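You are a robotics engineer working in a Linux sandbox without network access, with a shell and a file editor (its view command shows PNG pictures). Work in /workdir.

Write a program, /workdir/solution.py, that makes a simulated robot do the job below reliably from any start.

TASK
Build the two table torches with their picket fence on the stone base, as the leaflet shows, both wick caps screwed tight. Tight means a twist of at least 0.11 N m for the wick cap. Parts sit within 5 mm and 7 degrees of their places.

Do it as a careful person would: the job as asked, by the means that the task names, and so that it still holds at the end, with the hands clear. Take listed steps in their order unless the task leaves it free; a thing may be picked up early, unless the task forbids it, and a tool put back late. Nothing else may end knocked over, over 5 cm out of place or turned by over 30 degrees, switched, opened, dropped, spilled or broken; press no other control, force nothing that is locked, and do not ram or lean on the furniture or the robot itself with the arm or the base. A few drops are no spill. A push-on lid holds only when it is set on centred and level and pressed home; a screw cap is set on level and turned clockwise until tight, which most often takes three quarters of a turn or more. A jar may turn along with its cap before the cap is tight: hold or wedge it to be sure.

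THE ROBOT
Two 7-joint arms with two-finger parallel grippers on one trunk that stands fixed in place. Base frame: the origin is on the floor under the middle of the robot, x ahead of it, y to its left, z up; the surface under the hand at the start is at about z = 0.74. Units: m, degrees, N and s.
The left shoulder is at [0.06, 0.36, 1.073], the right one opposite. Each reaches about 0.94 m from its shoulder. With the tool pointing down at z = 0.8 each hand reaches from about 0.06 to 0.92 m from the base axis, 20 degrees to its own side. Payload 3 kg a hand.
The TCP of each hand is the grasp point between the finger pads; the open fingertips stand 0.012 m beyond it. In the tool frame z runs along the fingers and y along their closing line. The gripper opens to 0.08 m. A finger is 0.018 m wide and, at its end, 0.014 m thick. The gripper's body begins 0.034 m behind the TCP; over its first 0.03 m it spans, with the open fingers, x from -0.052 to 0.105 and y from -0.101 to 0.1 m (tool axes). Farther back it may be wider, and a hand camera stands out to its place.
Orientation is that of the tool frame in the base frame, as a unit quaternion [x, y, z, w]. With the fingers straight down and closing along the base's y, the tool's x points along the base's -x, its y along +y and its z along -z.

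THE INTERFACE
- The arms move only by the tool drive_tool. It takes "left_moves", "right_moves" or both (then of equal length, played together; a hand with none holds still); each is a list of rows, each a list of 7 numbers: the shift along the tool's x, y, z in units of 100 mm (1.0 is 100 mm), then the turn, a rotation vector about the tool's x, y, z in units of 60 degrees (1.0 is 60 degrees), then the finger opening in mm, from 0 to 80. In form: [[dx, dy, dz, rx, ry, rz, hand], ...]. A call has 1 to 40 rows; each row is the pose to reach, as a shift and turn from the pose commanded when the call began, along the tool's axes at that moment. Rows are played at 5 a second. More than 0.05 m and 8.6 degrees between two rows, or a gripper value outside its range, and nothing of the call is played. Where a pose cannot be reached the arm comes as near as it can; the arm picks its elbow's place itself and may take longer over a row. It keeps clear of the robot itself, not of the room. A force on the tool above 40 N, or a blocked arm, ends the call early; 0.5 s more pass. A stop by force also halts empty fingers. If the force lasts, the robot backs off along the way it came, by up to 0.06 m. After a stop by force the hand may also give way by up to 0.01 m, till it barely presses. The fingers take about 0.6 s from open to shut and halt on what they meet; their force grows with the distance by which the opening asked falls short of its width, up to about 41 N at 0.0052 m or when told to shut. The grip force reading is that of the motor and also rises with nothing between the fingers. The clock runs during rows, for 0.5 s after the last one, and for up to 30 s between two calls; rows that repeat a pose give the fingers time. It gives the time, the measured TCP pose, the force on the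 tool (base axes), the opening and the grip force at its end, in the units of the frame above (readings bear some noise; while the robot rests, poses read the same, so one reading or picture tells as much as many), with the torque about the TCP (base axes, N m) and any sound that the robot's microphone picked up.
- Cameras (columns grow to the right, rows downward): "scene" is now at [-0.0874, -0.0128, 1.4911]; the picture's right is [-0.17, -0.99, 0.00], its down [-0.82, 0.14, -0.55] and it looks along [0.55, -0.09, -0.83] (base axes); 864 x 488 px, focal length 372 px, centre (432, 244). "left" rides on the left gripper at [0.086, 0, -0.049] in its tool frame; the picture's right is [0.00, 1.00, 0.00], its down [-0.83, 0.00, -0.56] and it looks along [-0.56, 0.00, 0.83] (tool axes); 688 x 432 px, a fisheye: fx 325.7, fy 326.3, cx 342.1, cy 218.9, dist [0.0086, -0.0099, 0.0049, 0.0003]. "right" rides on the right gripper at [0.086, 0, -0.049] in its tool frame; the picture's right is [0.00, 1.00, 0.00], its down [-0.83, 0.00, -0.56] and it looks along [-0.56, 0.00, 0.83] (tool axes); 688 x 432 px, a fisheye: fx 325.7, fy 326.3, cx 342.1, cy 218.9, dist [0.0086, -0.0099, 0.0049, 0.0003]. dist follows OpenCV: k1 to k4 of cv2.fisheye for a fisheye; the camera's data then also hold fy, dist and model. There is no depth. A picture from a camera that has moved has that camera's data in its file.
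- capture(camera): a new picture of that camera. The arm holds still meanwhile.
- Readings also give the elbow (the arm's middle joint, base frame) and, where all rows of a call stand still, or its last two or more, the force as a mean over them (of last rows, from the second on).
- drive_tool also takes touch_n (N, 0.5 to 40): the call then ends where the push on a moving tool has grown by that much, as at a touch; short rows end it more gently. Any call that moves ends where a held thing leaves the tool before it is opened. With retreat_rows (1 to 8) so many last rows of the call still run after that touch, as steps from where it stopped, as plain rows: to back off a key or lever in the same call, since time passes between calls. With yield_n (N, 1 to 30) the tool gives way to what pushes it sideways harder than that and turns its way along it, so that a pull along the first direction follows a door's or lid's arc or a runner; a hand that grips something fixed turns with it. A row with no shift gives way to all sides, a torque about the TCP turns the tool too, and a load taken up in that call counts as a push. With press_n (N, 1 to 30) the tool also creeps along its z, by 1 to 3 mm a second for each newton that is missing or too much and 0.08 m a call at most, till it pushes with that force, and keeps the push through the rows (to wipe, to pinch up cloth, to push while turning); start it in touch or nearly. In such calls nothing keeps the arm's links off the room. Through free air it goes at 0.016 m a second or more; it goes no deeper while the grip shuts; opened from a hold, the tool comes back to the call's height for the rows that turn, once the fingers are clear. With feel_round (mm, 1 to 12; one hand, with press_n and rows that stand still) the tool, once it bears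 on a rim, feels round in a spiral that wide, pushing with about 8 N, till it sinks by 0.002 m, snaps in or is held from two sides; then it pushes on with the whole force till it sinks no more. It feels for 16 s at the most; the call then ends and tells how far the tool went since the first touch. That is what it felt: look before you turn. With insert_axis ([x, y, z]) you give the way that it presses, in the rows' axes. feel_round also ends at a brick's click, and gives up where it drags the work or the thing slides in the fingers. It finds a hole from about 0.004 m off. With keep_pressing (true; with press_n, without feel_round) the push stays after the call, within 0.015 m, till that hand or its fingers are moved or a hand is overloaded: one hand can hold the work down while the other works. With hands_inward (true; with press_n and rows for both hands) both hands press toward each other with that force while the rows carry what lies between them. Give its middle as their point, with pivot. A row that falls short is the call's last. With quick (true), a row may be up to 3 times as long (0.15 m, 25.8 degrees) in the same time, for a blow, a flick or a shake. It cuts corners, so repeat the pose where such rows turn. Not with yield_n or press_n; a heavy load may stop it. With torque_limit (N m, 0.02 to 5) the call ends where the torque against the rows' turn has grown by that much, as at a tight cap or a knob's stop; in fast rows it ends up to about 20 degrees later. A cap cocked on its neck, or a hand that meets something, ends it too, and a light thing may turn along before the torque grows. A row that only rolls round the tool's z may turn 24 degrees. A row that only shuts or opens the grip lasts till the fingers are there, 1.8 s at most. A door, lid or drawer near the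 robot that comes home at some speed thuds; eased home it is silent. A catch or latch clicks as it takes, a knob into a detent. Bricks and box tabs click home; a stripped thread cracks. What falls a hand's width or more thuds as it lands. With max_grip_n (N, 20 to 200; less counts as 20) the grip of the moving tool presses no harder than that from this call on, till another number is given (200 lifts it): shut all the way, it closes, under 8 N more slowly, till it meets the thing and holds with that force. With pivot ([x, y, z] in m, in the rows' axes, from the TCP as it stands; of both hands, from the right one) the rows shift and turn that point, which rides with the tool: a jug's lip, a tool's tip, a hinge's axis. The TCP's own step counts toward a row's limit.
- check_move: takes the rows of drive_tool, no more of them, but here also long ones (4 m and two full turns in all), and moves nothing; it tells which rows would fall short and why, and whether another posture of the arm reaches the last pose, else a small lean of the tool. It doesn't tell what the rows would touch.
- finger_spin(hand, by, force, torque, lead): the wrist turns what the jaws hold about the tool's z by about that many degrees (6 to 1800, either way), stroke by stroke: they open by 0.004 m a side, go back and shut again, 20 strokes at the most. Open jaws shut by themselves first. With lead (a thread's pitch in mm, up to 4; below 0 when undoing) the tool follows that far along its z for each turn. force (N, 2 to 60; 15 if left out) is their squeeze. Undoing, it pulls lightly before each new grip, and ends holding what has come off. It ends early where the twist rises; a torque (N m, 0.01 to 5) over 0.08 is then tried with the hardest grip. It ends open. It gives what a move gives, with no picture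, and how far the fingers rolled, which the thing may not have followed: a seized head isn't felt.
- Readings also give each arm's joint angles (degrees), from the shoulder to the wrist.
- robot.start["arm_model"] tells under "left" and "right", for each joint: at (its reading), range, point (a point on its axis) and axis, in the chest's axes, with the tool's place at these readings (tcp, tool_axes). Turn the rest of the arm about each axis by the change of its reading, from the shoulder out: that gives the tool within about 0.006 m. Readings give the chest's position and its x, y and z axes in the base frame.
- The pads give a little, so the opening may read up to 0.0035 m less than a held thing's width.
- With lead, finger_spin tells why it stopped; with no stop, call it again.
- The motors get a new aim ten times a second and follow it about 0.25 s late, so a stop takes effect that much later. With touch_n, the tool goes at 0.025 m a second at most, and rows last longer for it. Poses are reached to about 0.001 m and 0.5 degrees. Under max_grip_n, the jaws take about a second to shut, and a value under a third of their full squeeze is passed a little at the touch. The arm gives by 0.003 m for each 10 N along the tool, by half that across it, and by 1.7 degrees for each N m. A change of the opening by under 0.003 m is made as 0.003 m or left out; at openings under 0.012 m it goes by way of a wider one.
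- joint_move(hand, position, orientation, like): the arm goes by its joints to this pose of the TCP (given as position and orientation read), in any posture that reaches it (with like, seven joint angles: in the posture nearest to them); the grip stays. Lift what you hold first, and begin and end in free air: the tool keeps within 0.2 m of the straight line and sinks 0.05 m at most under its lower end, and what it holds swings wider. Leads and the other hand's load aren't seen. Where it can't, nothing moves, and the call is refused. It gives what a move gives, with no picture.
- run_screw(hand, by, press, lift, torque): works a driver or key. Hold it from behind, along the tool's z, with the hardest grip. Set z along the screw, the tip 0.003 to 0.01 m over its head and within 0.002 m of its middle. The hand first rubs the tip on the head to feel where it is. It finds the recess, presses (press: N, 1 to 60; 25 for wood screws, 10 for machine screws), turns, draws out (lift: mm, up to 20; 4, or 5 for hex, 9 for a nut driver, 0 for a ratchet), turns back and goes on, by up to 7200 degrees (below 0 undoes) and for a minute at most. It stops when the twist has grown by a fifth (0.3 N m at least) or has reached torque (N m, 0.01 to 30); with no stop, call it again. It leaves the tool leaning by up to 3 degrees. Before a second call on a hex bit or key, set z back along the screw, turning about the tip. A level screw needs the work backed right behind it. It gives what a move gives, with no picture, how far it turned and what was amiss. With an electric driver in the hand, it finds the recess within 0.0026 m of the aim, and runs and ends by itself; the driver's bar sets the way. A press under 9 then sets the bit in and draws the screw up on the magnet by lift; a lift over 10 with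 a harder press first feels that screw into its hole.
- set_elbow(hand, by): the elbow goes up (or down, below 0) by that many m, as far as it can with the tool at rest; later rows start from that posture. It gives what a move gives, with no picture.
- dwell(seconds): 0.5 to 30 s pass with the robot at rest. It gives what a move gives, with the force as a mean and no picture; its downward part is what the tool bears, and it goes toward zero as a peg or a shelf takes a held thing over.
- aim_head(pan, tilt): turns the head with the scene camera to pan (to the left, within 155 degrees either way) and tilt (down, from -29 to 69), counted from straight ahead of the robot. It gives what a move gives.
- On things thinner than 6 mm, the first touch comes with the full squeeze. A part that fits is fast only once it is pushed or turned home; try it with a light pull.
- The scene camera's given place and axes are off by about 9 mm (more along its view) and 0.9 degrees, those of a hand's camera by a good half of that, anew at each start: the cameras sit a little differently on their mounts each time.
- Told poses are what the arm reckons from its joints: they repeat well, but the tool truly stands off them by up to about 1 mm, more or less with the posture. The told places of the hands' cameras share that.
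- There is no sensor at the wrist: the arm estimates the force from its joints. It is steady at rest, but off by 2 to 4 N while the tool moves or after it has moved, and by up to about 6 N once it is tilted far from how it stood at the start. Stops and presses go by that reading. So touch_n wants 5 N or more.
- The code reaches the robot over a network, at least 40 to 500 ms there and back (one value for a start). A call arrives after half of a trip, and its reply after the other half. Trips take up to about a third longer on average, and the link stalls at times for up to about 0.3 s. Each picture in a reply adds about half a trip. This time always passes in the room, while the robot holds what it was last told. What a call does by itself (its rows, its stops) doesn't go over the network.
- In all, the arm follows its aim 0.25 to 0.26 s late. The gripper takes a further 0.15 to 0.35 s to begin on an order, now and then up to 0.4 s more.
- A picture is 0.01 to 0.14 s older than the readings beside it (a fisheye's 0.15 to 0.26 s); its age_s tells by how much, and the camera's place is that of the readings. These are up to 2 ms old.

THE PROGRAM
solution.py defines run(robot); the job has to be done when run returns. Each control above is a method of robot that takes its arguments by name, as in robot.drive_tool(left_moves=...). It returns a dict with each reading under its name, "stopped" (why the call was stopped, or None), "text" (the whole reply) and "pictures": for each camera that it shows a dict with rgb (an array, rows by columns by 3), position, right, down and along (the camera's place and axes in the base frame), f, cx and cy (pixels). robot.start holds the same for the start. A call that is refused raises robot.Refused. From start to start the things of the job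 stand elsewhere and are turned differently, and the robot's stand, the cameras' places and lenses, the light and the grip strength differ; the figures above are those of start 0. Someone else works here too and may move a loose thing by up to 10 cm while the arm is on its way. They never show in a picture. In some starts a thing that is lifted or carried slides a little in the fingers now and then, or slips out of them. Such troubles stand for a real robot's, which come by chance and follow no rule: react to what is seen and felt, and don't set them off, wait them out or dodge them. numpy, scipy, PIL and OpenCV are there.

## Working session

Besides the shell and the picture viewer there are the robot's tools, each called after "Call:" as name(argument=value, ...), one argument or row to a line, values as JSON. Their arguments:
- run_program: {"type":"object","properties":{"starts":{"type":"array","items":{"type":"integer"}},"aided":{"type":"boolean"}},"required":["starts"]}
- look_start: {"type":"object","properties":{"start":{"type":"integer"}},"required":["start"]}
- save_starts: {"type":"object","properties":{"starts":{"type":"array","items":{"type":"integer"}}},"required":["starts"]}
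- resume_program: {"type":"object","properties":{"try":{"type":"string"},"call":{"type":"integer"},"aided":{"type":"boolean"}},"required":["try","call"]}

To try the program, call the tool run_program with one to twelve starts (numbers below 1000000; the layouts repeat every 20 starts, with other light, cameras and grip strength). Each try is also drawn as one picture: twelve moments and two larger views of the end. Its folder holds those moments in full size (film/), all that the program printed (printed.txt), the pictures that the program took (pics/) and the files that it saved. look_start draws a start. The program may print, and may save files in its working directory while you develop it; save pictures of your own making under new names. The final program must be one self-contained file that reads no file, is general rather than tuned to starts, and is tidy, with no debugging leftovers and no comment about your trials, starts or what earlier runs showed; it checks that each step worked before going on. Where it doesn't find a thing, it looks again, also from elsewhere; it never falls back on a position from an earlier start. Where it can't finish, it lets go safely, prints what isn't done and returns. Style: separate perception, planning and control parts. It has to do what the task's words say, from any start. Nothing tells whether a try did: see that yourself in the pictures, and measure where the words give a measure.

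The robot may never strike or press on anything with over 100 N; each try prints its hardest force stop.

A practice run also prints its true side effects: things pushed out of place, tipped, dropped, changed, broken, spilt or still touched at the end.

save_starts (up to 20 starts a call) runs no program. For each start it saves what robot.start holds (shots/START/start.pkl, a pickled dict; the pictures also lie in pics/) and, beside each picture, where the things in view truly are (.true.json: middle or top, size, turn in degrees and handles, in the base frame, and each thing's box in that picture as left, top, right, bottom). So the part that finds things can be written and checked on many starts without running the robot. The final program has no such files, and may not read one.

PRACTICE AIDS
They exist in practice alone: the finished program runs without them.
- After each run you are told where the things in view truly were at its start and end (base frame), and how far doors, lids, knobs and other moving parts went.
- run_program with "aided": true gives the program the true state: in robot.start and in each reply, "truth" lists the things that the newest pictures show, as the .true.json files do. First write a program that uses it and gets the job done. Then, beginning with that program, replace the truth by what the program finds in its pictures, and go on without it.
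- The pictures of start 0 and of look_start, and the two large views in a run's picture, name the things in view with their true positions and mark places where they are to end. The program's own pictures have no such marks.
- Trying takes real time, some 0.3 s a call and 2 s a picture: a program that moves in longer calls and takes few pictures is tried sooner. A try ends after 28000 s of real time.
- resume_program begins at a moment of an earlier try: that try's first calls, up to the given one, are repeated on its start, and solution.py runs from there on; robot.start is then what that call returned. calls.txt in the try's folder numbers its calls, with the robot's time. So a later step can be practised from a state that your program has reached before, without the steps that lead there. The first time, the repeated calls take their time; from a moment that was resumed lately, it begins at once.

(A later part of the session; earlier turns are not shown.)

```bash
cd /workdir && cat src/80*; cat build.sh
```

```text
# ======================================================================== the job

ATTEMPTS, MOST_MOVES = 8, 4
CARRY_STEP = 0.03
HOLD_OPENING, TURN_OPENING, MOST_STROKES = 0.058, 0.043, 10
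# A last short turn with a grip so light that the fingers slide on the cap before its thread is strained.
SNUG_GRIP, SNUG_TURN = 20, 18
# At this height the fingertips pass over a cap that is screwed down, and meet one that is not.
GAUGE_Z = TABLE + CAP_TIGHT + 0.0305
# How far a finished torch may lean, as measured at its cap.
MOST_OFF = 0.003
# Where a part is aimed, from the place that the pictures give, when it keeps catching on the rim.
AIMS = ((0, 0), (0, 0), (0.0015, 0), (-0.0015, 0), (0, 0.0015), (0, -0.0015))


@dataclass
class Load:
    """A thing in a hand: its frame from the tool, the stance in which it was picked, and the plan for it."""
    arm: Arm
    thing: Thing
    grip: np.ndarray
    origin: Stance
    plan: Transfer

    @property
    def foot(self):
        """The height of its lowest point over the table."""
        return Thing(self.thing.kind, self.arm.frame @ self.grip).lowest

    def measure(self, views):
        """Corrects the grip by the views; tells whether they show the thing in the fingers."""
        fit = locate(self.thing.shape, self.grip, views, HELD, in_hand=True)
        if fit.support >= LEAST_SUPPORT:
            self.grip = fit.frame
        return fit.support >= LEAST_SUPPORT

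    def tool(self, frame, height):
        """The tool's frame that has the thing upright over a frame, with its foot at a height over the table."""
        yaw = yaw_of(self.arm.frame @ self.grip if self.thing.kind.round else frame)
        return placed([*frame[:2, 3], TABLE + height], yaw) @ np.linalg.inv(self.grip)


class Job:
    def __init__(self, robot):
        self.robot, self.world = robot, World()
        self.arms = {hand: Arm(robot, hand) for hand in SIDES}
        self.scenes = [View(robot.start["pictures"]["scene"])]
        self.planner, self.load, self.seat = None, None, None

    def steps(self):
        """The leaflet's steps in their order, each a name and an action."""
        steps = []
        for kind, seats in PARTS.items():
            for torch, y in seats.items():
                steps.append((f"fit the {torch} {kind.name}", partial(self.fit, kind, y)))
                if kind is CAP:
                    steps.append((f"tighten the {torch} cap", partial(self.tighten, y)))
        return steps

    def work(self):
        """Does the steps, each again after trouble, and gives the names of those that are not done."""
        steps, failures, surveyed = self.steps(), 0, False
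        while steps and failures < ATTEMPTS:
            try:
                if not surveyed:
                    self.clear_hands()
                    self.survey()
                    self.make_room()
                    surveyed = True
                steps[0][1]()
                steps, failures = steps[1:], 0
            except Trouble as trouble:
                print(f"Trying to {steps[0][0]}: {trouble}.")
                failures, surveyed = failures + 1, False
        with suppress(Trouble):
            self.clear_hands()
        return [name for name, _ in steps]

    # ---------------------------------------------------------------- looking round

    def get_ready(self):
        """Finds the stone with the head's camera and parks the hands on both sides of it."""
        world = self.world
        for head in ((0, 55), (20, 50), (-20, 50), (0, 40), None):
            if world.spot_stone(self.scenes[-1:]):
                break
            if head is None:
                raise Trouble("the stone is not to be seen")
            self.scenes.append(look_ahead(self.robot, head))
        world.measure(world.stone, self.scenes[-1:], SPOTTED_STONE)
        world.middle = world.stone.place[:2].copy()
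        for hand, arm in self.arms.items():
            arm.set_park(park_stance(hand, world.middle))
        self.planner = Planner(self.arms, world)
        for arm in self.arms.values():
            arm.go_park()
        self.scenes.append(look_ahead(self.robot))

    def tour(self, arm, stations):
        views = []
        for stance in survey_stances(arm.hand, self.world.middle, stations, TRAVEL_Z if self.world.built else 0):
            arm.fly(stance)
            views.append(arm.look())
        arm.go_park()
        return views

    def survey(self):
        """Looks over the whole table with both hands, and from more sides if a part is not found."""
        world = self.world
        if self.planner is None:
            self.get_ready()
        world.loose = []
        tours = {arm: self.tour(arm, STATIONS) for arm in self.arms.values()}
        views = sum(tours.values(), [])
        for arm in tours:
            if arm.mount is None and world.spot_stone(views):
                arm.mount = world.calibrate(tours[arm])
        if not world.find_stone(views):
            raise Trouble("the stone is not to be seen")
        world.find_parts(views)
        if any(map(world.missing, PARTS)):
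            more = [view for arm in tours for view in self.tour(arm, MORE_STATIONS)]
            views += more
            world.find_parts(views)
            if self.seat and self.seat not in world.built:
                world.find_seated(views, *self.seat)
        world.map_room(views, self.scenes)
        for arm in tours:
            arm.sides = world.sides

    def make_room(self):
        """Moves the parts that are on the stone, that have fallen, or that the torches would put out of the hands' way."""
        world = self.world
        for thing in list(world.loose):
            y, gap = world.due(thing), world.apart(thing.middle[None], [world.stone])[0]
            near = gap < 0.12 and thing.kind not in (CANE, FENCE)
            if (thing.kind, y) == self.seat and world.sits(thing, y):
                world.loose.remove(thing)
                world.built[self.seat] = thing
            elif gap < 0.01 or (thing.fallen or near) and not self.planner.will_fit(thing, y, world.others(thing)):
                self.make_ready(thing, y)

    # ---------------------------------------------------------------- moving parts

    def fit(self, kind, y):
        """Takes a part of this kind and puts it on its seat at y along the stone."""
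        if (kind, y) in self.world.built:
            return
        self.seat = kind, y
        plan = self.way_to_seat(kind, y)
        self.pick(plan)
        self.insert(y)
        load = self.let_go()
        self.check_seat(load, y)
        self.world.built[kind, y] = load.thing
        self.withdraw(plan)

    def way_to_seat(self, kind, y):
        """The best way for a part of this kind to its seat, if need be after moving it or its neighbours."""
        world = self.world
        for _ in range(MOST_MOVES):
            things = [thing for thing in world.loose if thing.kind is kind]
            if not things:
                raise Trouble(f"no {kind.name} is to be seen")
            plans = [self.planner.to_seat(thing, y, world.others(thing)) for thing in things]
            if any(plans):
                return min(filter(None, plans), key=lambda plan: plan.cost)
            gaps = {other: world.apart(other.middle[None], things)[0] for other in world.loose if other.kind is not kind}
            neighbours = [other for other in sorted(gaps, key=gaps.get) if gaps[other] < 0.11]
            if not (any(self.make_ready(thing, y) for thing in things)
                    or any(self.make_ready(other, world.due(other)) for other in neighbours)):
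                break
        raise Trouble(f"there is no clear way for the {kind.name}")

    def make_ready(self, thing, y):
        """Moves a part to a spot that is better for taking it to its seat; tells whether there was a way."""
        plan = self.planner.ready(thing, y, self.world.others(thing))
        if plan is None:
            return False
        self.pick(plan)
        self.set_down(plan.release)
        thing.frame = (plan.goal if 60 < lean_of(plan.goal.frame) < 170 else plan.goal.upright()).frame
        self.world.loose.append(thing)
        self.withdraw(plan)
        return True

    def pick(self, plan):
        """Takes the thing and carries it to over its goal."""
        arm, thing, stance, world = self.arms[plan.grasp.hand], plan.grasp.thing, plan.grasp.stance, self.world
        arm.opening = plan.grasp.opening
        arm.fly(*plan.grasp.approach.stances, stance.at(max(stance.place[2] + HOVER, TABLE + 0.12)))
        for step in (0.005, 0.002):
            before = Thing(thing.kind, thing.frame)
            if not world.measure(thing, [arm.look()], STANDING):
                raise Trouble(f"the {thing.kind.name} is no longer where it was")
            stance = replace(stance, place=apply(thing.frame @ np.linalg.inv(before.frame), stance.place),
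                             yaw=stance.yaw + wrapped(thing.heading - before.heading))
            if arm.feel((stance.at(arm.frame[2, 3]).frame, step), (stance.frame, step)):
                raise Trouble(f"the hand met something on its way to the {thing.kind.name}")
        world.loose.remove(thing)
        plan.carry = self.planner.lowest_carry(plan, arm.joints, world.others())
        self.take(arm, thing, stance, plan)
        arm.move(route([arm.stance, *plan.carry], arm.frame, CARRY_STEP))
        if not arm.loaded:
            raise Trouble(f"the {thing.kind.name} has slipped out of the fingers")

    def take(self, arm, thing, origin, plan):
        """Shuts the fingers on the thing between them and lifts it."""
        arm.grasp(thing.kind, square=not thing.fallen)
        self.load = Load(arm, thing, thing.gripped(arm.frame), origin, plan)
        arm.slide(arm.stance.at(plan.carry[0].place[2]).frame)

    def sight(self, y):
        """Looks at the held part and its seat from two places; gives the frame where it goes in."""
        world, load = self.world, self.load
        arm, kind, level = load.arm, load.thing.kind, load.plan.release.level
        for _ in range(2):
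            above = load.tool(world.mouth(kind, y), kind.entry + (0.06 if level else 0.025))
            views = []
            for frame in (self.sidestep(arm, above, 0.04 if kind.round else 0.07), above):
                arm.slide(frame, 0.025)
                views.append(arm.look())
            if not arm.loaded or not load.measure(views):
                raise Trouble(f"the {kind.name} is not seen in the fingers")
            for view in views:
                view.hiders.append((kind.shape, view.tool @ load.grip))
            before = world.stone.place.copy()
            if not (level or world.find_stone(views)):
                raise Trouble("the stone is no longer where it was")
            if length(world.stone.place - before) < 0.01:
                break
            arm.fly(arm.stance.at(TRAVEL_Z))
        if not all(world.measure(bearer, views, BUILT) for bearer in world.bearers(kind, y)):
            raise Trouble(f"the seat for the {kind.name} is not seen clearly")
        return world.mouth(kind, y)

    def insert(self, y):
        """Lowers the held part until it rests on its seat."""
        load = self.load
        arm, kind = load.arm, load.thing.kind
        for aim in AIMS:
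            mouth = placed([*aim, 0]) @ self.sight(y)
            arm.slide(load.tool(mouth, kind.entry + 0.006))
            inside, near = max(kind.entry - 0.006, kind.seat), min(kind.entry - 0.006, kind.seat + 0.006)
            arm.feel((load.tool(mouth, inside), 0.0015), (load.tool(mouth, max(near, kind.seat)), 0.005),
                     (load.tool(mouth, kind.seat - 0.004), 0.0015))
            if load.foot < kind.seat + min(0.006, (kind.entry - kind.seat) / 2):
                return
            arm.lift(kind.entry + 0.025 - load.foot, 0.006)
        raise Trouble(f"the {kind.name} does not go onto its seat")

    def let_go(self):
        """Opens the fingers and lifts them off the thing."""
        load, self.load = self.load, None
        load.thing.frame = load.arm.frame @ load.grip
        load.arm.set_fingers(load.plan.grasp.opening)
        load.arm.lift(0.045, 0.008)
        return load

    def check_seat(self, load, y):
        """Looks whether a part sits in its place, and takes it off again if it sits badly."""
        arm, thing, seat = load.arm, load.thing, self.world.seat(load.thing.kind, y)
        above, views = arm.frame, []
        for frame in (None, self.sidestep(arm, placed(0.02 * UP) @ above, 0.04)):
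            if frame is not None:
                arm.slide(frame, 0.025)
            views.append(arm.look())
            thing.frame = placed([*(above @ load.grip)[:2, 3], seat[2, 3]], yaw_of(thing.frame))
            seen = self.world.measure(thing, views, PLACED)
            if seen and self.world.sits(thing, y):
                return
        if not seen:
            raise Trouble(f"the {thing.kind.name} is not seen on its seat")
        grasp = replace(arm.stance, place=apply(thing.frame, thing.kind.grip))
        arm.slide(grasp.raised(0.045).frame)
        arm.feel((grasp.frame, 0.003))
        self.take(arm, thing, load.origin, load.plan)
        raise Trouble(f"the {thing.kind.name} sat badly")

    @staticmethod
    def sidestep(arm, frame, by):
        """A frame beside the given one, toward the shoulder, for a second view."""
        side = frame[:3, 1]
        return placed(by * side * np.sign(side @ (arm.kinematics.points[0] - frame[:3, 3]))) @ frame

    def withdraw(self, plan):
        arm = self.arms[plan.grasp.hand]
        arm.go_park(arm.stance.at(TRAVEL_Z), *plan.retreat[:-1])

    def set_down(self, stance):
        """Lowers the held thing until it touches, to where the hand has this stance at most, and lets go."""
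        self.load.arm.feel((stance.raised(0.012).frame, 0.005), (stance.raised(-0.002).frame, 0.0015))
        self.let_go()

    def clear_hands(self):
        """Puts back what is held, and parks the hands."""
        load = self.load
        if load and load.arm.loaded:
            arm, way = load.arm, load.plan.carry
            height = max(way[0].place[2], arm.frame[2, 3])
            with suppress(Trouble):
                arm.fly(*(stance.at(height) for stance in (arm.stance, *way[-2::-1], load.origin)))
            self.set_down(arm.stance.at(load.origin.place[2]))
        self.load = None
        for arm in self.arms.values():
            if arm.park and length(arm.frame[:3, 3] - arm.park.place) > 0.01:
                arm.set_fingers(arm.width + 0.02 if arm.loaded else arm.opening)
                arm.go_park(arm.stance.at(max(TRAVEL_Z, arm.frame[2, 3])))

    # ---------------------------------------------------------------- screwing

    def tighten(self, y):
        """Holds a canister with one hand and screws its cap tight with the other, and leaves the torch upright."""
        world = self.world
        cap, seat = world.built[CAP, y], world.seat(CAP, y)[:3, 3]
        plan = self.planner.screwing(seat, world.others())
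        if plan is None:
            raise Trouble("there is no clear way to hold the canister")
        holder, turner = self.arms[plan.holder], self.arms[plan.turner]
        holder.set_fingers(HOLD_OPENING)
        holder.swing(plan.postures[1:])
        try:
            for again in range(MOST_MOVES):
                self.hold(holder, plan, cap.place)
                cap.frame = placed([*seat[:2], cap.place[2]])
                if not again:
                    self.turn(turner, cap, plan.grip)
                self.unhand(holder, plan)
                if not world.measure(cap, [turner.look()], BUILT):
                    raise Trouble("the cap is not seen clearly")
                if length((cap.place - seat)[:2]) < MOST_OFF:
                    return
            raise Trouble("the torch does not stay upright")
        finally:
            turner.go_park(turner.stance.at(max(TRAVEL_Z, turner.frame[2, 3])))
            self.unhand(holder, plan)
            holder.slide(plan.high.frame, 0.03)
            holder.swing(plan.postures[-2::-1])

    @staticmethod
    def hold(arm, plan, axis):
        """Takes the canister, whose axis is at the given point, and holds its torch upright."""
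        lean = placed([*(axis - plan.grip.place)[:2], 0])
        arm.slide(lean @ plan.ready.frame, 0.03)
        if arm.feel((lean @ plan.hold.frame, 0.005)):
            raise Trouble("the hand met something on its way to the canister")
        arm.grasp(CANISTER)
        arm.slide(plan.hold.frame, 0.002)

    @staticmethod
    def unhand(arm, plan):
        arm.set_fingers(HOLD_OPENING)
        arm.slide(plan.ready.frame, 0.01)

    def turn(self, arm, cap, grip):
        """Screws the cap down till it is tight, and feels whether it has come all the way down."""
        arm.opening = TURN_OPENING
        arm.fly(grip.raised(0.05))
        if not self.world.measure(cap, [arm.look()], PLACED):
            raise Trouble("the cap is not seen clearly")
        grip = replace(grip, place=np.r_[cap.place[:2], SCREW_Z])
        if arm.feel((grip.raised(0.045).frame, 0.005), (grip.frame, 0.005)):
            raise Trouble("the hand met something on its way to the cap")
        for _ in range(MOST_STROKES):
            tight = arm.screw()
            arm.opening = TURN_OPENING
            arm.fly(replace(grip, place=np.r_[arm.frame[:2, 3], SCREW_Z]))
            if tight:
                break
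        else:
            raise Trouble("the cap does not get tight")
        arm.set_fingers(0, force=SNUG_GRIP)
        if abs(arm.width - CAP.width) > 0.003:
            raise Trouble("the fingers did not close on the cap")
        arm.move(glide(arm.frame, arm.frame @ placed((0, 0, 0), SNUG_TURN), turn=3))
        arm.set_fingers(TURN_OPENING)
        arm.slide(arm.stance.at(GAUGE_Z).frame, 0.004)
        arm.set_fingers(CAP.width - 0.008)
        down = arm.width < CAP.width - 0.005
        arm.set_fingers(TURN_OPENING)
        if not down:
            raise Trouble("the cap is not screwed down")
        cap.frame = placed([*arm.frame[:2, 3], TABLE + CAP_TIGHT])
        arm.lift(0.04)


def run(robot):
    undone = Job(robot).work()
    print("Not done: " + ", ".join(undone) + "." if undone else "Both torches are built and their caps are tight.")
#!/bin/bash
cd /workdir; if [ "$1" = final ]; then cat src/*.py > solution.py; else cat src/*.py dev/trace.py "$@" > solution.py; fi; python3 -m py_compile solution.py && wc -l solution.py
```

```bash
cd /workdir && cat dev/lg.sh dev/lr.sh dev/show.py dev/trace.py dev/x_hook.py dev/x_real.py; ls runs | tail -20
```

```text
#!/bin/bash
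# lg.sh run [pattern]
grep -E "${2:-PRINT|REFUSED|Traceback|Error|# insert|END|leant}" /workdir/runs/$1/log.txt | sed 's/stopped in row \([0-9]*\) ([a-z]* hand):/stop\1/; s/the force on the tool changed by as much as was asked/touch/; s/  */ /g' | cut -c1-${3:-170}
#!/bin/bash
# lr.sh run from to [keepj] : log lines of calls from..to
awk -v a=$2 -v b=$3 '{n=substr($1,2)+0} n>=a && n<=b' /workdir/runs/$1/log.txt | sed 's/; the commanded.*//; s/stopped in row \([0-9]*\) ([a-z]* hand):/stop\1/; s/the force on the tool changed by as much as was asked/touch/; s/  */ /g; s/ tilt 0//' | { [ -z "$4" ] && sed 's/j=\[[^]]*\]//' || cat; } | uniq | cut -c1-${W:-200}
# show.py run n n n ... : pictures of call n with the fits made after them
from lib import *
def mounts(run):
    F=json.load(open(run+'/fits.json')); M=[f['mount'] for f in F if any(f['mount'])]; k=len(M)//2
    if os.path.exists(run+'/mount.json'): M,k=json.load(open(run+'/mount.json')),1
    return dict(left=np.array(M[k-1]),right=np.array(M[2*k-1])),F
def getview(run,n,M):
    C=[int(l.split('[')[1].split()[0]) for l in open(run+'/log.txt') if '  capture' in l]; p=sorted((q for q in glob.glob(f'{run}/pics/*.png') if '/000_' not in q),key=lambda q:int(q.split('/')[-1].split('_')[0]))[C.index(n)]; v=vload(p); h=p[:-4].split('_')[-1]
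    if h!='scene':
        import re; p=[l for l in open(run+'/log.txt') if l[0]=='[' and int(l[1:].split()[0])<n and re.match(r'\S+ \S+ +%s \w+( T)? p='%h[0],l)][-1]
        v.tool[:3,3]=np.array(re.search(r'p=\[([^]]*)\]',p)[1].split(),float)/1000; v.told[:3,3]=apply(v.tool,HAND_CAMERA); v.hiders=[(fingers_shape(round(float(re.search(r'w=(\S+)',p)[1])/1000,3)),v.tool)]
    v.correct(M.get(h,np.zeros(6)))
    return v
if __name__=='__main__':
    run=glob.glob('/workdir/runs/'+sys.argv[1])[0]; M,F=mounts(run); ims=[]; full='full' in sys.argv; only=[a for a in sys.argv[2:] if a in SH]
    for n in [int(a) for a in sys.argv[2:] if a.isdigit()]:
        v=getview(run,n,M); m=min(f['n'] for f in F if f['n']>=n)
        it=[(SH[f['name']],np.array(f['frame'])) for f in F if f['n']==m and (not only or f['name'] in only) and not (f['held'] and m!=n)]
        im=draw(v,it,1) if full else draw(v,it,2,(500,600)); cv2.putText(im,str(n),(5,20),0,.7,(255,255,255),2); ims.append(im)
    sheet(ims,'/workdir/view/a.png',cols=2 if full else 3)


# ---- development trace
import time as _time, traceback as _tb, json as _json
np.set_printoptions(precision=1, suppress=True, linewidth=200)
_LOG = open('log.txt', 'w'); _S = dict(clock=0, truth=[], n=0)
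def log(*a): _print('[%d %.0f]' % (_S['n'], _S['clock']), *a, file=_LOG, flush=True)
_print = print
def print(*a): log('PRINT', *a); _print(*a)
class _Spy:
    def __init__(s, r): s.r = r; s.start = r.start; s.Refused = r.Refused
    def __getattr__(s, name):
        def f(**k):
            _S['n'] += 1
            try: r = getattr(s.r, name)(**k)
            except s.r.Refused as e: log('REFUSED', name, e); raise
            _S['clock'] = r.get('clock', _S['clock'])
            if r.get('truth'): _S['truth'] = r['truth']['things'] if isinstance(r['truth'], dict) else r['truth']
            if name == 'capture': log('  capture', k['camera'])
            return r
        return f
_call = Arm.call
def _c(s, control, **k):
    out = _call(s, control, **k); r = s.reading; h = s.hand; st = s.stance
    extra = [l.split('; the comm')[0] for l in r['text'].split('\n') if not l.startswith(('left_', 'right_', 'left j', 'right j', 'chest', 'head', 'clock', 'pictures', 'hardest', 'stops so', 'truth'))]
    log('  %s %s%s p=%s yaw %.1f pit %.1f w=%.1f F=%s j=%s' % (h[0], control[:5], ' T' * ('touch_n' in k), st.place * 1000, st.yaw, st.pitch, s.width * 1000, r[h + '_wrist_force'] + ([r[q + '_wrist_torque'][2] for q in SIDES] if abs(st.place[2] - SCREW_Z) < .003 else []), s.joints.round().astype(int).tolist()), *extra)
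    return out
Arm.call = _c
def _err(shape, frame):
    name = [k.name for k in (STONE, *PARTS) if k.shape is shape]; name = (name + ['fingers'])[0]
    c = apply(frame, (-0.002 * (name == 'fence'), 0, shape.height / 2))
    T = [t for t in _S['truth'] if t['name'].split()[-1] == name]
    if not T: return ''
    t = min(T, key=lambda t: length(np.array(t['centre']) - c))
    return 'ERR %s tilt %s' % ((c - t['centre']) * 1000, t.get('tilt'))
_fit = fit_outline
def fit_outline(shape, frame, views, slack, hiders=(), in_hand=False, **k):
    f = _fit(shape, frame, views, slack, hiders, in_hand, **k)
    name = ([q.name for q in (STONE, *PARTS) if q.shape is shape] + ['fingers'])[0]; f.mount = views[0].mount if k else np.zeros(6)
    W = views[-1].tool @ f.frame if in_hand else f.frame
    d = f.frame @ np.linalg.inv(frame) if in_hand else np.linalg.inv(frame) @ f.frame
    log('    fit', name, 'HELD' * in_hand, 'n%d sup %.2f at' % (len(views), f.support), W[:3, 3] * 1000, 'lean %.1f yaw %.1f' % (lean_of(W), yaw_of(W)), 'by', d[:3, 3] * 1000, Rotation.from_matrix(d[:3, :3]).as_rotvec(degrees=True), _err(shape, W), *([f.mount[:3] * 1000, np.degrees(f.mount[3:]).round(2).tolist()] if k else []))
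    _FITS.append(dict(n=_S['n'], name=name, frame=W.tolist(), held=bool(in_hand), views=len(views), support=float(f.support), mount=f.mount.tolist()))
    return f
_FITS = []
def _wrap(cls, name, tell):
    g = getattr(cls, name)
    def f(s, *a, **k):
        t = _time.process_time(); out = g(s, *a, **k); log('#', name, tell(s, out, *a), 'cpu %.1f' % (_time.process_time() - t)); return out
    setattr(cls, name, f)
def _tell(p, w): g = p and p.grasp; return p and '%s %s at %s l%.0f y%d p%d sk%d o%.0f -> %s l%.0f y%d p%d z%.3f cost %.2f via %d%d%d' % (g.hand[0], g.thing.kind.name, ((g.thing.middle - w.stone.place)[:2] * 100).round(), lean_of(g.thing.frame), g.stance.yaw, g.stance.pitch, g.skew, g.opening * 1000, ((p.goal.middle - w.stone.place)[:2] * 100).round(), lean_of(p.goal.frame), p.release.yaw, p.release.pitch, p.release.place[2], p.cost, len(g.approach.stances) > 1, len(p.carry) > 1, len(p.retreat) > 1)
_wrap(Planner, 'ready', lambda s, p, th, *a: (th.kind.name, _tell(p, s.world)))
_wrap(Job, 'way_to_seat', lambda s, p, *a: _tell(p, s.world))
_wrap(Planner, 'lowest_carry', lambda s, p, *a: '%.3f' % p[0].place[2])
_wrap(Planner, 'screwing', lambda s, p, *a: p and (p.holder, p.ready.yaw))
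_wrap(World, 'find_parts', lambda s, o, *a: ['%s%s %.0f,%.0f' % (t.kind.name, ' lean %.0f hd %.0f z %.0f' % (lean_of(t.frame), t.heading, t.lowest * 1000) if t.fallen or t.lowest > .01 else '', *((t.middle - s.stone.place)[:2] * 100)) for t in s.loose])
_wrap(World, 'map_room', lambda s, o, *a: (len(s.room), (np.array(s.sides) - s.middle[1]) * 1000, np.save('room%d.npy' % _S['n'], s.room.astype(np.float32))))
_wrap(Job, 'insert', lambda s, o, *a: (s.load.thing.kind.name, 'foot-seat %.1f' % (1000 * (s.load.foot - s.load.thing.kind.seat))))
_run = run
def run(robot):
    try: _run(_Spy(robot))
    except Exception: log(_tb.format_exc()); raise
    finally: _json.dump(_FITS, open('fits.json', 'w')); log('END cpu %.0f' % _time.process_time())
# opens the fingers at a chosen row while a part is carried
_D = dict(rows=None)
_drive = Arm.drive; _init = Job.__init__
def _in(s, r): _init(s, r); _D['job'] = s
Job.__init__ = _in
def _dr(s, frames, **o):
    if _D['rows'] is None or not _D['job'].load or 'max_grip_n' in o: return _drive(s, frames, **o)
    if _D['rows'] >= len(frames): _D['rows'] -= len(frames); return _drive(s, frames, **o)
    k = _D['rows']; _D['rows'] = None
    if k > 30: _drive(s, frames[:k - 10], **o); frames = frames[k - 10:]; k = 10
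    frames = (list(frames) + [frames[-1]] * 3)[:k + 3]; frames[:1] = glide(s.frame, frames[0]); rows = [s.row(f) for f in frames]
    s.opening = s.width + .012
    for r in rows[-4:]: r[6] = min(80, 1000 * s.opening)
    s.call('drive_tool', **{s.hand + '_moves': rows}); log('DROP at', s.frame[:3, 3] * 1000)
    return 'the held thing left the tool'
Arm.drive = _dr
# the real job with drops at random rows
_P = dict(cane=.5, fence=.3, basket=.45, canister=.45, cap=.8); _done = set(); _pick = Job.pick; _lg = Job.let_go
def _pk(s, plan):
    if 'rng' not in _D: _D['rng'] = np.random.default_rng(int(s.world.stone.place[0] * 1e8))
    th, rng = plan.grasp.thing, _D['rng']; _D['rows'] = None
    if s.seat and s.seat[0] is th.kind and plan.goal.lowest > .005 and s.seat not in _done:
        _done.add(s.seat)
        if rng.random() < _P[th.kind.name]:
            n = int((th.kind.entry + .04) / .015 + length(th.place - plan.goal.place) / .03) + 8
            _D['rows'] = int(rng.integers(3, n)); log('# will drop', th.kind.name, _D['rows'], n)
    return _pick(s, plan)
Job.pick = _pk
def _l(s): _D['rows'] = None; return _lg(s)
Job.let_go = _l
021_start14
021_start15
021_start16
021_start2
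021_start6
021_start8
022_start200
022_start203
022_start204
022_start207
022_start209
022_start210
022_start215
022_start218
023_start301
023_start303
023_start306
023_start312
023_start313
023_start317
```

```bash
cd /workdir && for r in 301 312; do echo == $r; dev/lg.sh 023_start$r 'PRINT|# |DROP|leant' 170 | tail -60; done
```

```text
== 301
[243 534] # lowest_carry 1.051 cpu 0.1
[253 558] # insert ('basket', 'foot-seat 1.0') cpu 0.3
[257 566] # way_to_seat r canister at [ -3. -18.] l0 y60 p0 sk0 o64 -> [0. 7.] l0 y0 p0 z0.966 cost 0.60 via 000 cpu 2.4
[262 579] # lowest_carry 1.036 cpu 0.1
[272 602] # insert ('canister', 'foot-seat 1.0') cpu 0.4
[276 610] # way_to_seat r canister at [-14. -21.] l0 y-120 p0 sk0 o64 -> [-0. -7.] l0 y0 p0 z0.966 cost 1.04 via 100 cpu 1.5
[276 610] # will drop canister 15 33
[281 625] # lowest_carry 1.055 cpu 0.0
[283 632] DROP at [ 307.9 -182.7 1054.7]
[283 632] PRINT Trying to fit the right canister: the held thing left the tool.
[309 677] # find_parts ['cap -12,-13', 'cap 6,-25', 'canister lean 90 hd 171 z 0 -8,-19'] cpu 11.1
[309 677] # map_room (3713, array([-575., 610.]), None) cpu 1.0
[309 677] # ready ('canister', 'r canister at [ -8. -19.] l90 y155 p24 sk15 o66 -> [ -4. -34.] l5 y60 p-61 z0.785 cost 4.42 via 000') cpu 8.7
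[315 714] # lowest_carry 0.945 cpu 0.2
[324 745] # way_to_seat r canister at [ -4. -34.] l0 y15 p0 sk0 o64 -> [ 0. -7.] l0 y0 p0 z0.966 cost 0.41 via 000 cpu 0.7
[329 755] # lowest_carry 1.036 cpu 0.1
[339 778] # insert ('canister', 'foot-seat 0.5') cpu 0.4
[343 786] # way_to_seat r cap at [ 6. -25.] l0 y0 p0 sk0 o54 -> [0. 7.] l0 y0 p0 z0.991 cost 0.40 via 000 cpu 1.8
[343 786] # will drop cap 19 39
[348 798] # lowest_carry 1.016 cpu 0.0
[351 807] DROP at [ 491.2 -102.7 1016.6]
[351 807] PRINT Trying to fit the left cap: the held thing left the tool.
[376 848] # find_parts ['cap -12,-13'] cpu 12.0
[395 895] # find_parts ['cap -12,-13'] cpu 18.0
[395 895] # map_room (3402, array([-570., 610.]), None) cpu 1.7
[395 895] # way_to_seat r cap at [-12. -13.] l0 y45 p0 sk0 o54 -> [-0. 7.] l0 y0 p0 z0.991 cost 0.71 via 000 cpu 0.9
[400 929] # lowest_carry 1.016 cpu 0.0
[410 950] # insert ('cap', 'foot-seat 0.1') cpu 0.3
[414 957] # screwing ('left', -90) cpu 0.2
[455 1141] PRINT Trying to fit the right cap: no cap is to be seen.
[478 1178] # find_parts ['cap lean 123 hd -86 z 0 7,-26'] cpu 12.0
[478 1178] # map_room (3383, array([-575., 610.]), None) cpu 1.0
[478 1178] # way_to_seat r cap at [ 7. -26.] l123 y78 p-36 sk15 o48 -> [ 0. -7.] l0 y60 p87 z0.983 cost 3.47 via 000 cpu 2.0
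[478 1178] # will drop cap 19 36
[480 1199] PRINT Trying to fit the right cap: the cap is no longer where it was.
[505 1243] # find_parts [] cpu 12.3
[525 1291] # find_parts [] cpu 20.8
[525 1291] # map_room (3427, array([-570., 610.]), None) cpu 1.9
[525 1291] PRINT Trying to fit the right cap: no cap is to be seen.
[548 1352] # find_parts ['cap lean 123 hd -85 z 0 7,-26'] cpu 12.5
[548 1352] # map_room (3387, array([-575., 610.]), None) cpu 1.0
[548 1352] # way_to_seat r cap at [ 7. -26.] l123 y79 p-36 sk15 o48 -> [ 0. -7.] l0 y75 p87 z0.983 cost 3.23 via 100 cpu 2.0
[550 1375] PRINT Trying to fit the right cap: the cap is no longer where it was.
[575 1419] # find_parts ['cap lean 123 hd -85 z 0 7,-26'] cpu 12.8
[575 1419] # map_room (3388, array([-575., 610.]), None) cpu 1.1
[575 1419] # way_to_seat r cap at [ 7. -26.] l123 y80 p-36 sk15 o48 -> [ 0. -7.] l0 y75 p87 z0.983 cost 3.38 via 000 cpu 2.2
[577 1442] PRINT Trying to fit the right cap: the cap is no longer where it was.
[602 1485] # find_parts ['cap lean 123 hd -86 z 0 7,-26'] cpu 12.1
[602 1485] # map_room (3395, array([-575., 610.]), None) cpu 1.0
[602 1485] # way_to_seat r cap at [ 7. -26.] l123 y78 p-36 sk15 o48 -> [ 0. -7.] l0 y75 p87 z0.983 cost 3.44 via 000 cpu 1.9
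[604 1507] PRINT Trying to fit the right cap: the cap is no longer where it was.
[630 1551] # find_parts ['cap lean 123 hd -86 z 0 7,-26'] cpu 12.9
[630 1551] # map_room (3502, array([-575., 610.]), None) cpu 1.1
[630 1551] # way_to_seat r cap at [ 7. -26.] l123 y79 p-36 sk15 o48 -> [ 0. -7.] l0 y60 p87 z0.983 cost 3.37 via 000 cpu 1.8
[632 1574] PRINT Trying to fit the right cap: the cap is no longer where it was.
[657 1618] # find_parts ['cap lean 123 hd -86 z 0 7,-26'] cpu 11.8
[657 1618] # map_room (3482, array([-575., 610.]), None) cpu 1.0
[657 1618] # way_to_seat r cap at [ 7. -26.] l123 y79 p-36 sk15 o48 -> [ 0. -7.] l0 y60 p87 z0.983 cost 3.36 via 000 cpu 1.8
[659 1639] PRINT Trying to fit the right cap: the cap is no longer where it was.
[661 1645] PRINT Not done: fit the right cap, tighten the right cap.
== 312
[239 510] # lowest_carry 1.051 cpu 0.1
[249 530] # insert ('basket', 'foot-seat 0.7') cpu 0.3
[254 538] # way_to_seat r canister at [ -5. -23.] l0 y0 p0 sk0 o64 -> [-0. 7.] l0 y0 p0 z0.966 cost 0.37 via 000 cpu 4.4
[259 551] # lowest_carry 1.036 cpu 0.1
[269 572] # insert ('canister', 'foot-seat 1.3') cpu 0.3
[273 579] # way_to_seat r canister at [ -5. -41.] l0 y-60 p24 sk0 o64 -> [-0. -7.] l0 y-15 p24 z0.966 cost 1.83 via 000 cpu 3.4
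[273 579] # will drop canister 29 37
[278 592] # lowest_carry 1.036 cpu 0.1
[282 604] DROP at [ 490.4 -78. 1033.2]
[282 604] PRINT Trying to fit the right canister: the held thing left the tool.
[306 638] # find_parts ['cap -4,-31', 'cap 6,-19', 'canister lean 90 hd 92 z 0 -3,-16'] cpu 12.5
[306 638] # map_room (4112, array([-550., 635.]), None) cpu 1.1
[306 638] # ready ('canister', 'r canister at [ -3. -16.] l90 y-102 p-45 sk15 o70 -> [ 11. -28.] l5 y-30 p40 z0.785 cost 2.97 via 000') cpu 23.7
[311 680] # lowest_carry 0.840 cpu 0.1
[320 705] # way_to_seat r canister at [ 11. -28.] l0 y0 p0 sk0 o64 -> [ 0. -7.] l0 y0 p0 z0.966 cost 0.92 via 000 cpu 0.7
[325 715] # lowest_carry 1.035 cpu 0.1
[335 735] # insert ('canister', 'foot-seat 1.3') cpu 0.4
[339 742] # way_to_seat r cap at [ -4. -31.] l0 y15 p0 sk0 o54 -> [0. 7.] l0 y0 p0 z0.992 cost 0.53 via 000 cpu 1.8
[339 742] # will drop cap 26 41
[344 753] # lowest_carry 1.016 cpu 0.0
[347 762] DROP at [ 494.3 42.2 1014.7]
[347 762] PRINT Trying to fit the left cap: the held thing left the tool.
[371 797] # find_parts ['cap 6,-19'] cpu 12.2
[391 840] # find_parts ['cap 6,-19'] cpu 19.6
[391 840] # map_room (3694, array([-550., 635.]), None) cpu 1.8
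[391 840] # way_to_seat r cap at [ 6. -19.] l0 y90 p0 sk0 o54 -> [-0. 7.] l0 y0 p0 z0.992 cost 0.76 via 000 cpu 0.9
[396 876] # lowest_carry 1.016 cpu 0.0
[406 895] # insert ('cap', 'foot-seat 0.7') cpu 0.3
[411 904] # screwing ('left', -90) cpu 0.3
[452 1082] PRINT Trying to fit the right cap: no cap is to be seen.
[474 1113] # find_parts ['cap lean 123 hd -98 z 0 -5,24'] cpu 11.5
[474 1113] # map_room (4062, array([-545., 635.]), None) cpu 1.2
[474 1113] # ready ('cap', 'l cap at [-5. 24.] l123 y-188 p-12 sk90 o54 -> [-11. 35.] l123 y-53 p-12 z0.758 cost 6.28 via 000') cpu 25.5
[477 1150] PRINT Trying to fit the right cap: the cap is no longer where it was.
[503 1191] # find_parts ['cap lean 123 hd -99 z 0 -5,24'] cpu 12.1
[503 1191] # map_room (4035, array([-545., 635.]), None) cpu 1.0
[503 1191] # ready ('cap', 'l cap at [-5. 24.] l123 y-9 p0 sk90 o54 -> [-7. 38.] l123 y-99 p0 z0.758 cost 5.80 via 000') cpu 30.1
[507 1229] PRINT Trying to fit the right cap: the hand met something on its way to the cap.
[532 1265] # find_parts [] cpu 12.2
[552 1308] # find_parts [] cpu 21.3
[552 1308] # map_room (3800, array([-550., 635.]), None) cpu 1.9
[552 1308] PRINT Trying to fit the right cap: no cap is to be seen.
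[574 1363] # find_parts ['cap lean 123 hd -100 z 0 -5,24'] cpu 10.9
[574 1363] # map_room (4039, array([-545., 635.]), None) cpu 1.1
[574 1363] # ready ('cap', 'l cap at [-5. 24.] l123 y-9 p0 sk90 o54 -> [-8. 37.] l123 y-99 p0 z0.758 cost 5.81 via 000') cpu 31.4
[576 1396] PRINT Trying to fit the right cap: the cap is no longer where it was.
[601 1432] # find_parts ['cap lean 123 hd -100 z 0 -5,24'] cpu 12.6
[601 1432] # map_room (4066, array([-545., 635.]), None) cpu 1.1
[601 1432] # ready ('cap', 'l cap at [-5. 24.] l123 y-189 p-12 sk90 o54 -> [-12. 34.] l123 y80 p-12 z0.758 cost 6.92 via 010') cpu 29.4
[604 1469] PRINT Trying to fit the right cap: the cap is no longer where it was.
[630 1511] # find_parts ['cap lean 123 hd -98 z 0 -5,24'] cpu 11.8
[630 1511] # map_room (4068, array([-545., 635.]), None) cpu 1.1
[630 1511] # ready ('cap', 'l cap at [-5. 24.] l123 y-188 p0 sk90 o54 -> [-12. 34.] l123 y81 p0 z0.758 cost 6.65 via 010') cpu 29.2
[633 1548] PRINT Trying to fit the right cap: the cap is no longer where it was.
[659 1588] # find_parts ['cap lean 123 hd -100 z 0 -5,24'] cpu 12.3
[659 1588] # map_room (4075, array([-545., 635.]), None) cpu 1.2
[659 1588] # ready ('cap', None) cpu 1.0
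[659 1588] # ready ('cap', None) cpu 0.9
[659 1588] PRINT Trying to fit the right cap: there is no clear way for the cap.
[659 1588] PRINT Not done: fit the right cap, tighten the right cap.
```

```bash
cd /workdir && W=230 dev/lr.sh 023_start301 478 480 | tail -8; W=230 dev/lr.sh 023_start301 548 550 | tail -5;  W=230 dev/lr.sh 023_start301 505 505 | grep 'fit cap' | sort -k7 -r | head -8; cd dev; python3 show.py 023_start301 480 550 577 cap
```

```text
[478 1178] # map_room (3383, array([-575., 610.]), None) cpu 1.0
[478 1178] # way_to_seat r cap at [ 7. -26.] l123 y78 p-36 sk15 o48 -> [ 0. -7.] l0 y60 p87 z0.983 cost 3.47 via 000 cpu 2.0
[478 1178] # will drop cap 19 36
[479 1199] r drive p=[ 520.9 -237.5 859.6] yaw 78.7 pit -36.1 w=47.6 F=[-2.3, 0.8, -0.7] 
[480 1199] capture right
[480 1199] fit cap n1 sup 0.36 at [ 521.9 -245.3 760.9] lean 123.0 yaw 4.2 by [ 0.5 -0.5 0.8] [-0. -0.3 -0.2] ERR [ 2.9 -4.5 -4.1] tilt 90
[480 1199] fit cap n1 sup 0.44 at [ 526.7 -261.6 760.9] lean 123.0 yaw 7.9 by [ 4.2 8.5 -13.1] [-0. -3.4 -2.2] ERR [ 6.8 -20.9 -4.1] tilt 90
[480 1199] PRINT Trying to fit the right cap: the cap is no longer where it was.
[549 1375] r drive p=[ 520.5 -236.7 859.9] yaw 79.8 pit -35.9 w=47.6 F=[-1.5, -0.8, -0.4] 
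[550 1375] capture right
[550 1375] fit cap n1 sup 0.42 at [ 522.4 -248.4 760.9] lean 123.0 yaw 4.5 by [ 0.7 1.3 -2. ] [0. 0. 0.] ERR [ 3.3 -7.6 -4.1] tilt 90
[550 1375] fit cap n1 sup 0.48 at [ 526.5 -261.4 760.9] lean 123.0 yaw 8.9 by [ 3.8 8.5 -13.1] [ 0. -3.7 -2.4] ERR [ 6.3 -20.7 -4.1] tilt 90
[550 1375] PRINT Trying to fit the right cap: the cap is no longer where it was.
[505 1243] fit cap n10 sup 0.61 at [ 524.3 -240.6 742.9] lean 17.2 yaw 1.0 by [ 2.2 -3.5 2.9] [ -7.4 -15.6 0. ] ERR [ 1.9 -11.5 2.6] tilt 90
[505 1243] fit cap n10 sup 0.61 at [ 521.3 -246.5 761.5] lean 122.5 yaw 1.9 by [-0.8 -0.1 -0.8] [ 0.4 -3.1 1.3] ERR [ 2.4 -5.6 -3.4] tilt 90
[505 1243] fit cap n10 sup 0.60 at [ 521.5 -246.3 760.9] lean 123.0 yaw 3.7 by [-0.6 0.2 -0.3] [-0. -3.1 -2. ] ERR [ 2.6 -5.5 -4.1] tilt 90
[505 1243] fit cap n10 sup 0.59 at [ 512.5 -233.3 760.9] lean 123.0 yaw -88.5 by [-3.7 0.4 -0.7] [-0. -1.3 -0.8] ERR [ 8.3 -6. -4.1] tilt 90
[505 1243] fit cap n10 sup 0.58 at [ 520. -229. 758.9] lean 121.7 yaw -179.7 by [2.1 1.3 1.7] [ 1.3 -0.6 0.4] ERR [ 2.2 -16.1 -5.7] tilt 90
[505 1243] fit cap n10 sup 0.58 at [ 512.3 -233.2 761.1] lean 122.0 yaw -89.4 by [-3.9 0.4 -0.9] [ 1. -1.1 0.5] ERR [ 8.3 -5.9 -3.7] tilt 90
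[505 1243] fit cap n10 sup 0.56 at [ 515.5 -229.3 760.9] lean 123.0 yaw -144.2 by [-0.9 1.9 -2.9] [-0. 7.8 5. ] ERR [ 5.6 -13.5 -4.1] tilt 90
[505 1243] fit cap n10 sup 0.54 at [ 521.5 -228.3 762.5] lean 129.8 yaw 137.7 by [ 3.1 -3.8 2.9] [-7.1 -5.3 2.7] ERR [ -4.2 -11.3 -4. ] tilt 90
```

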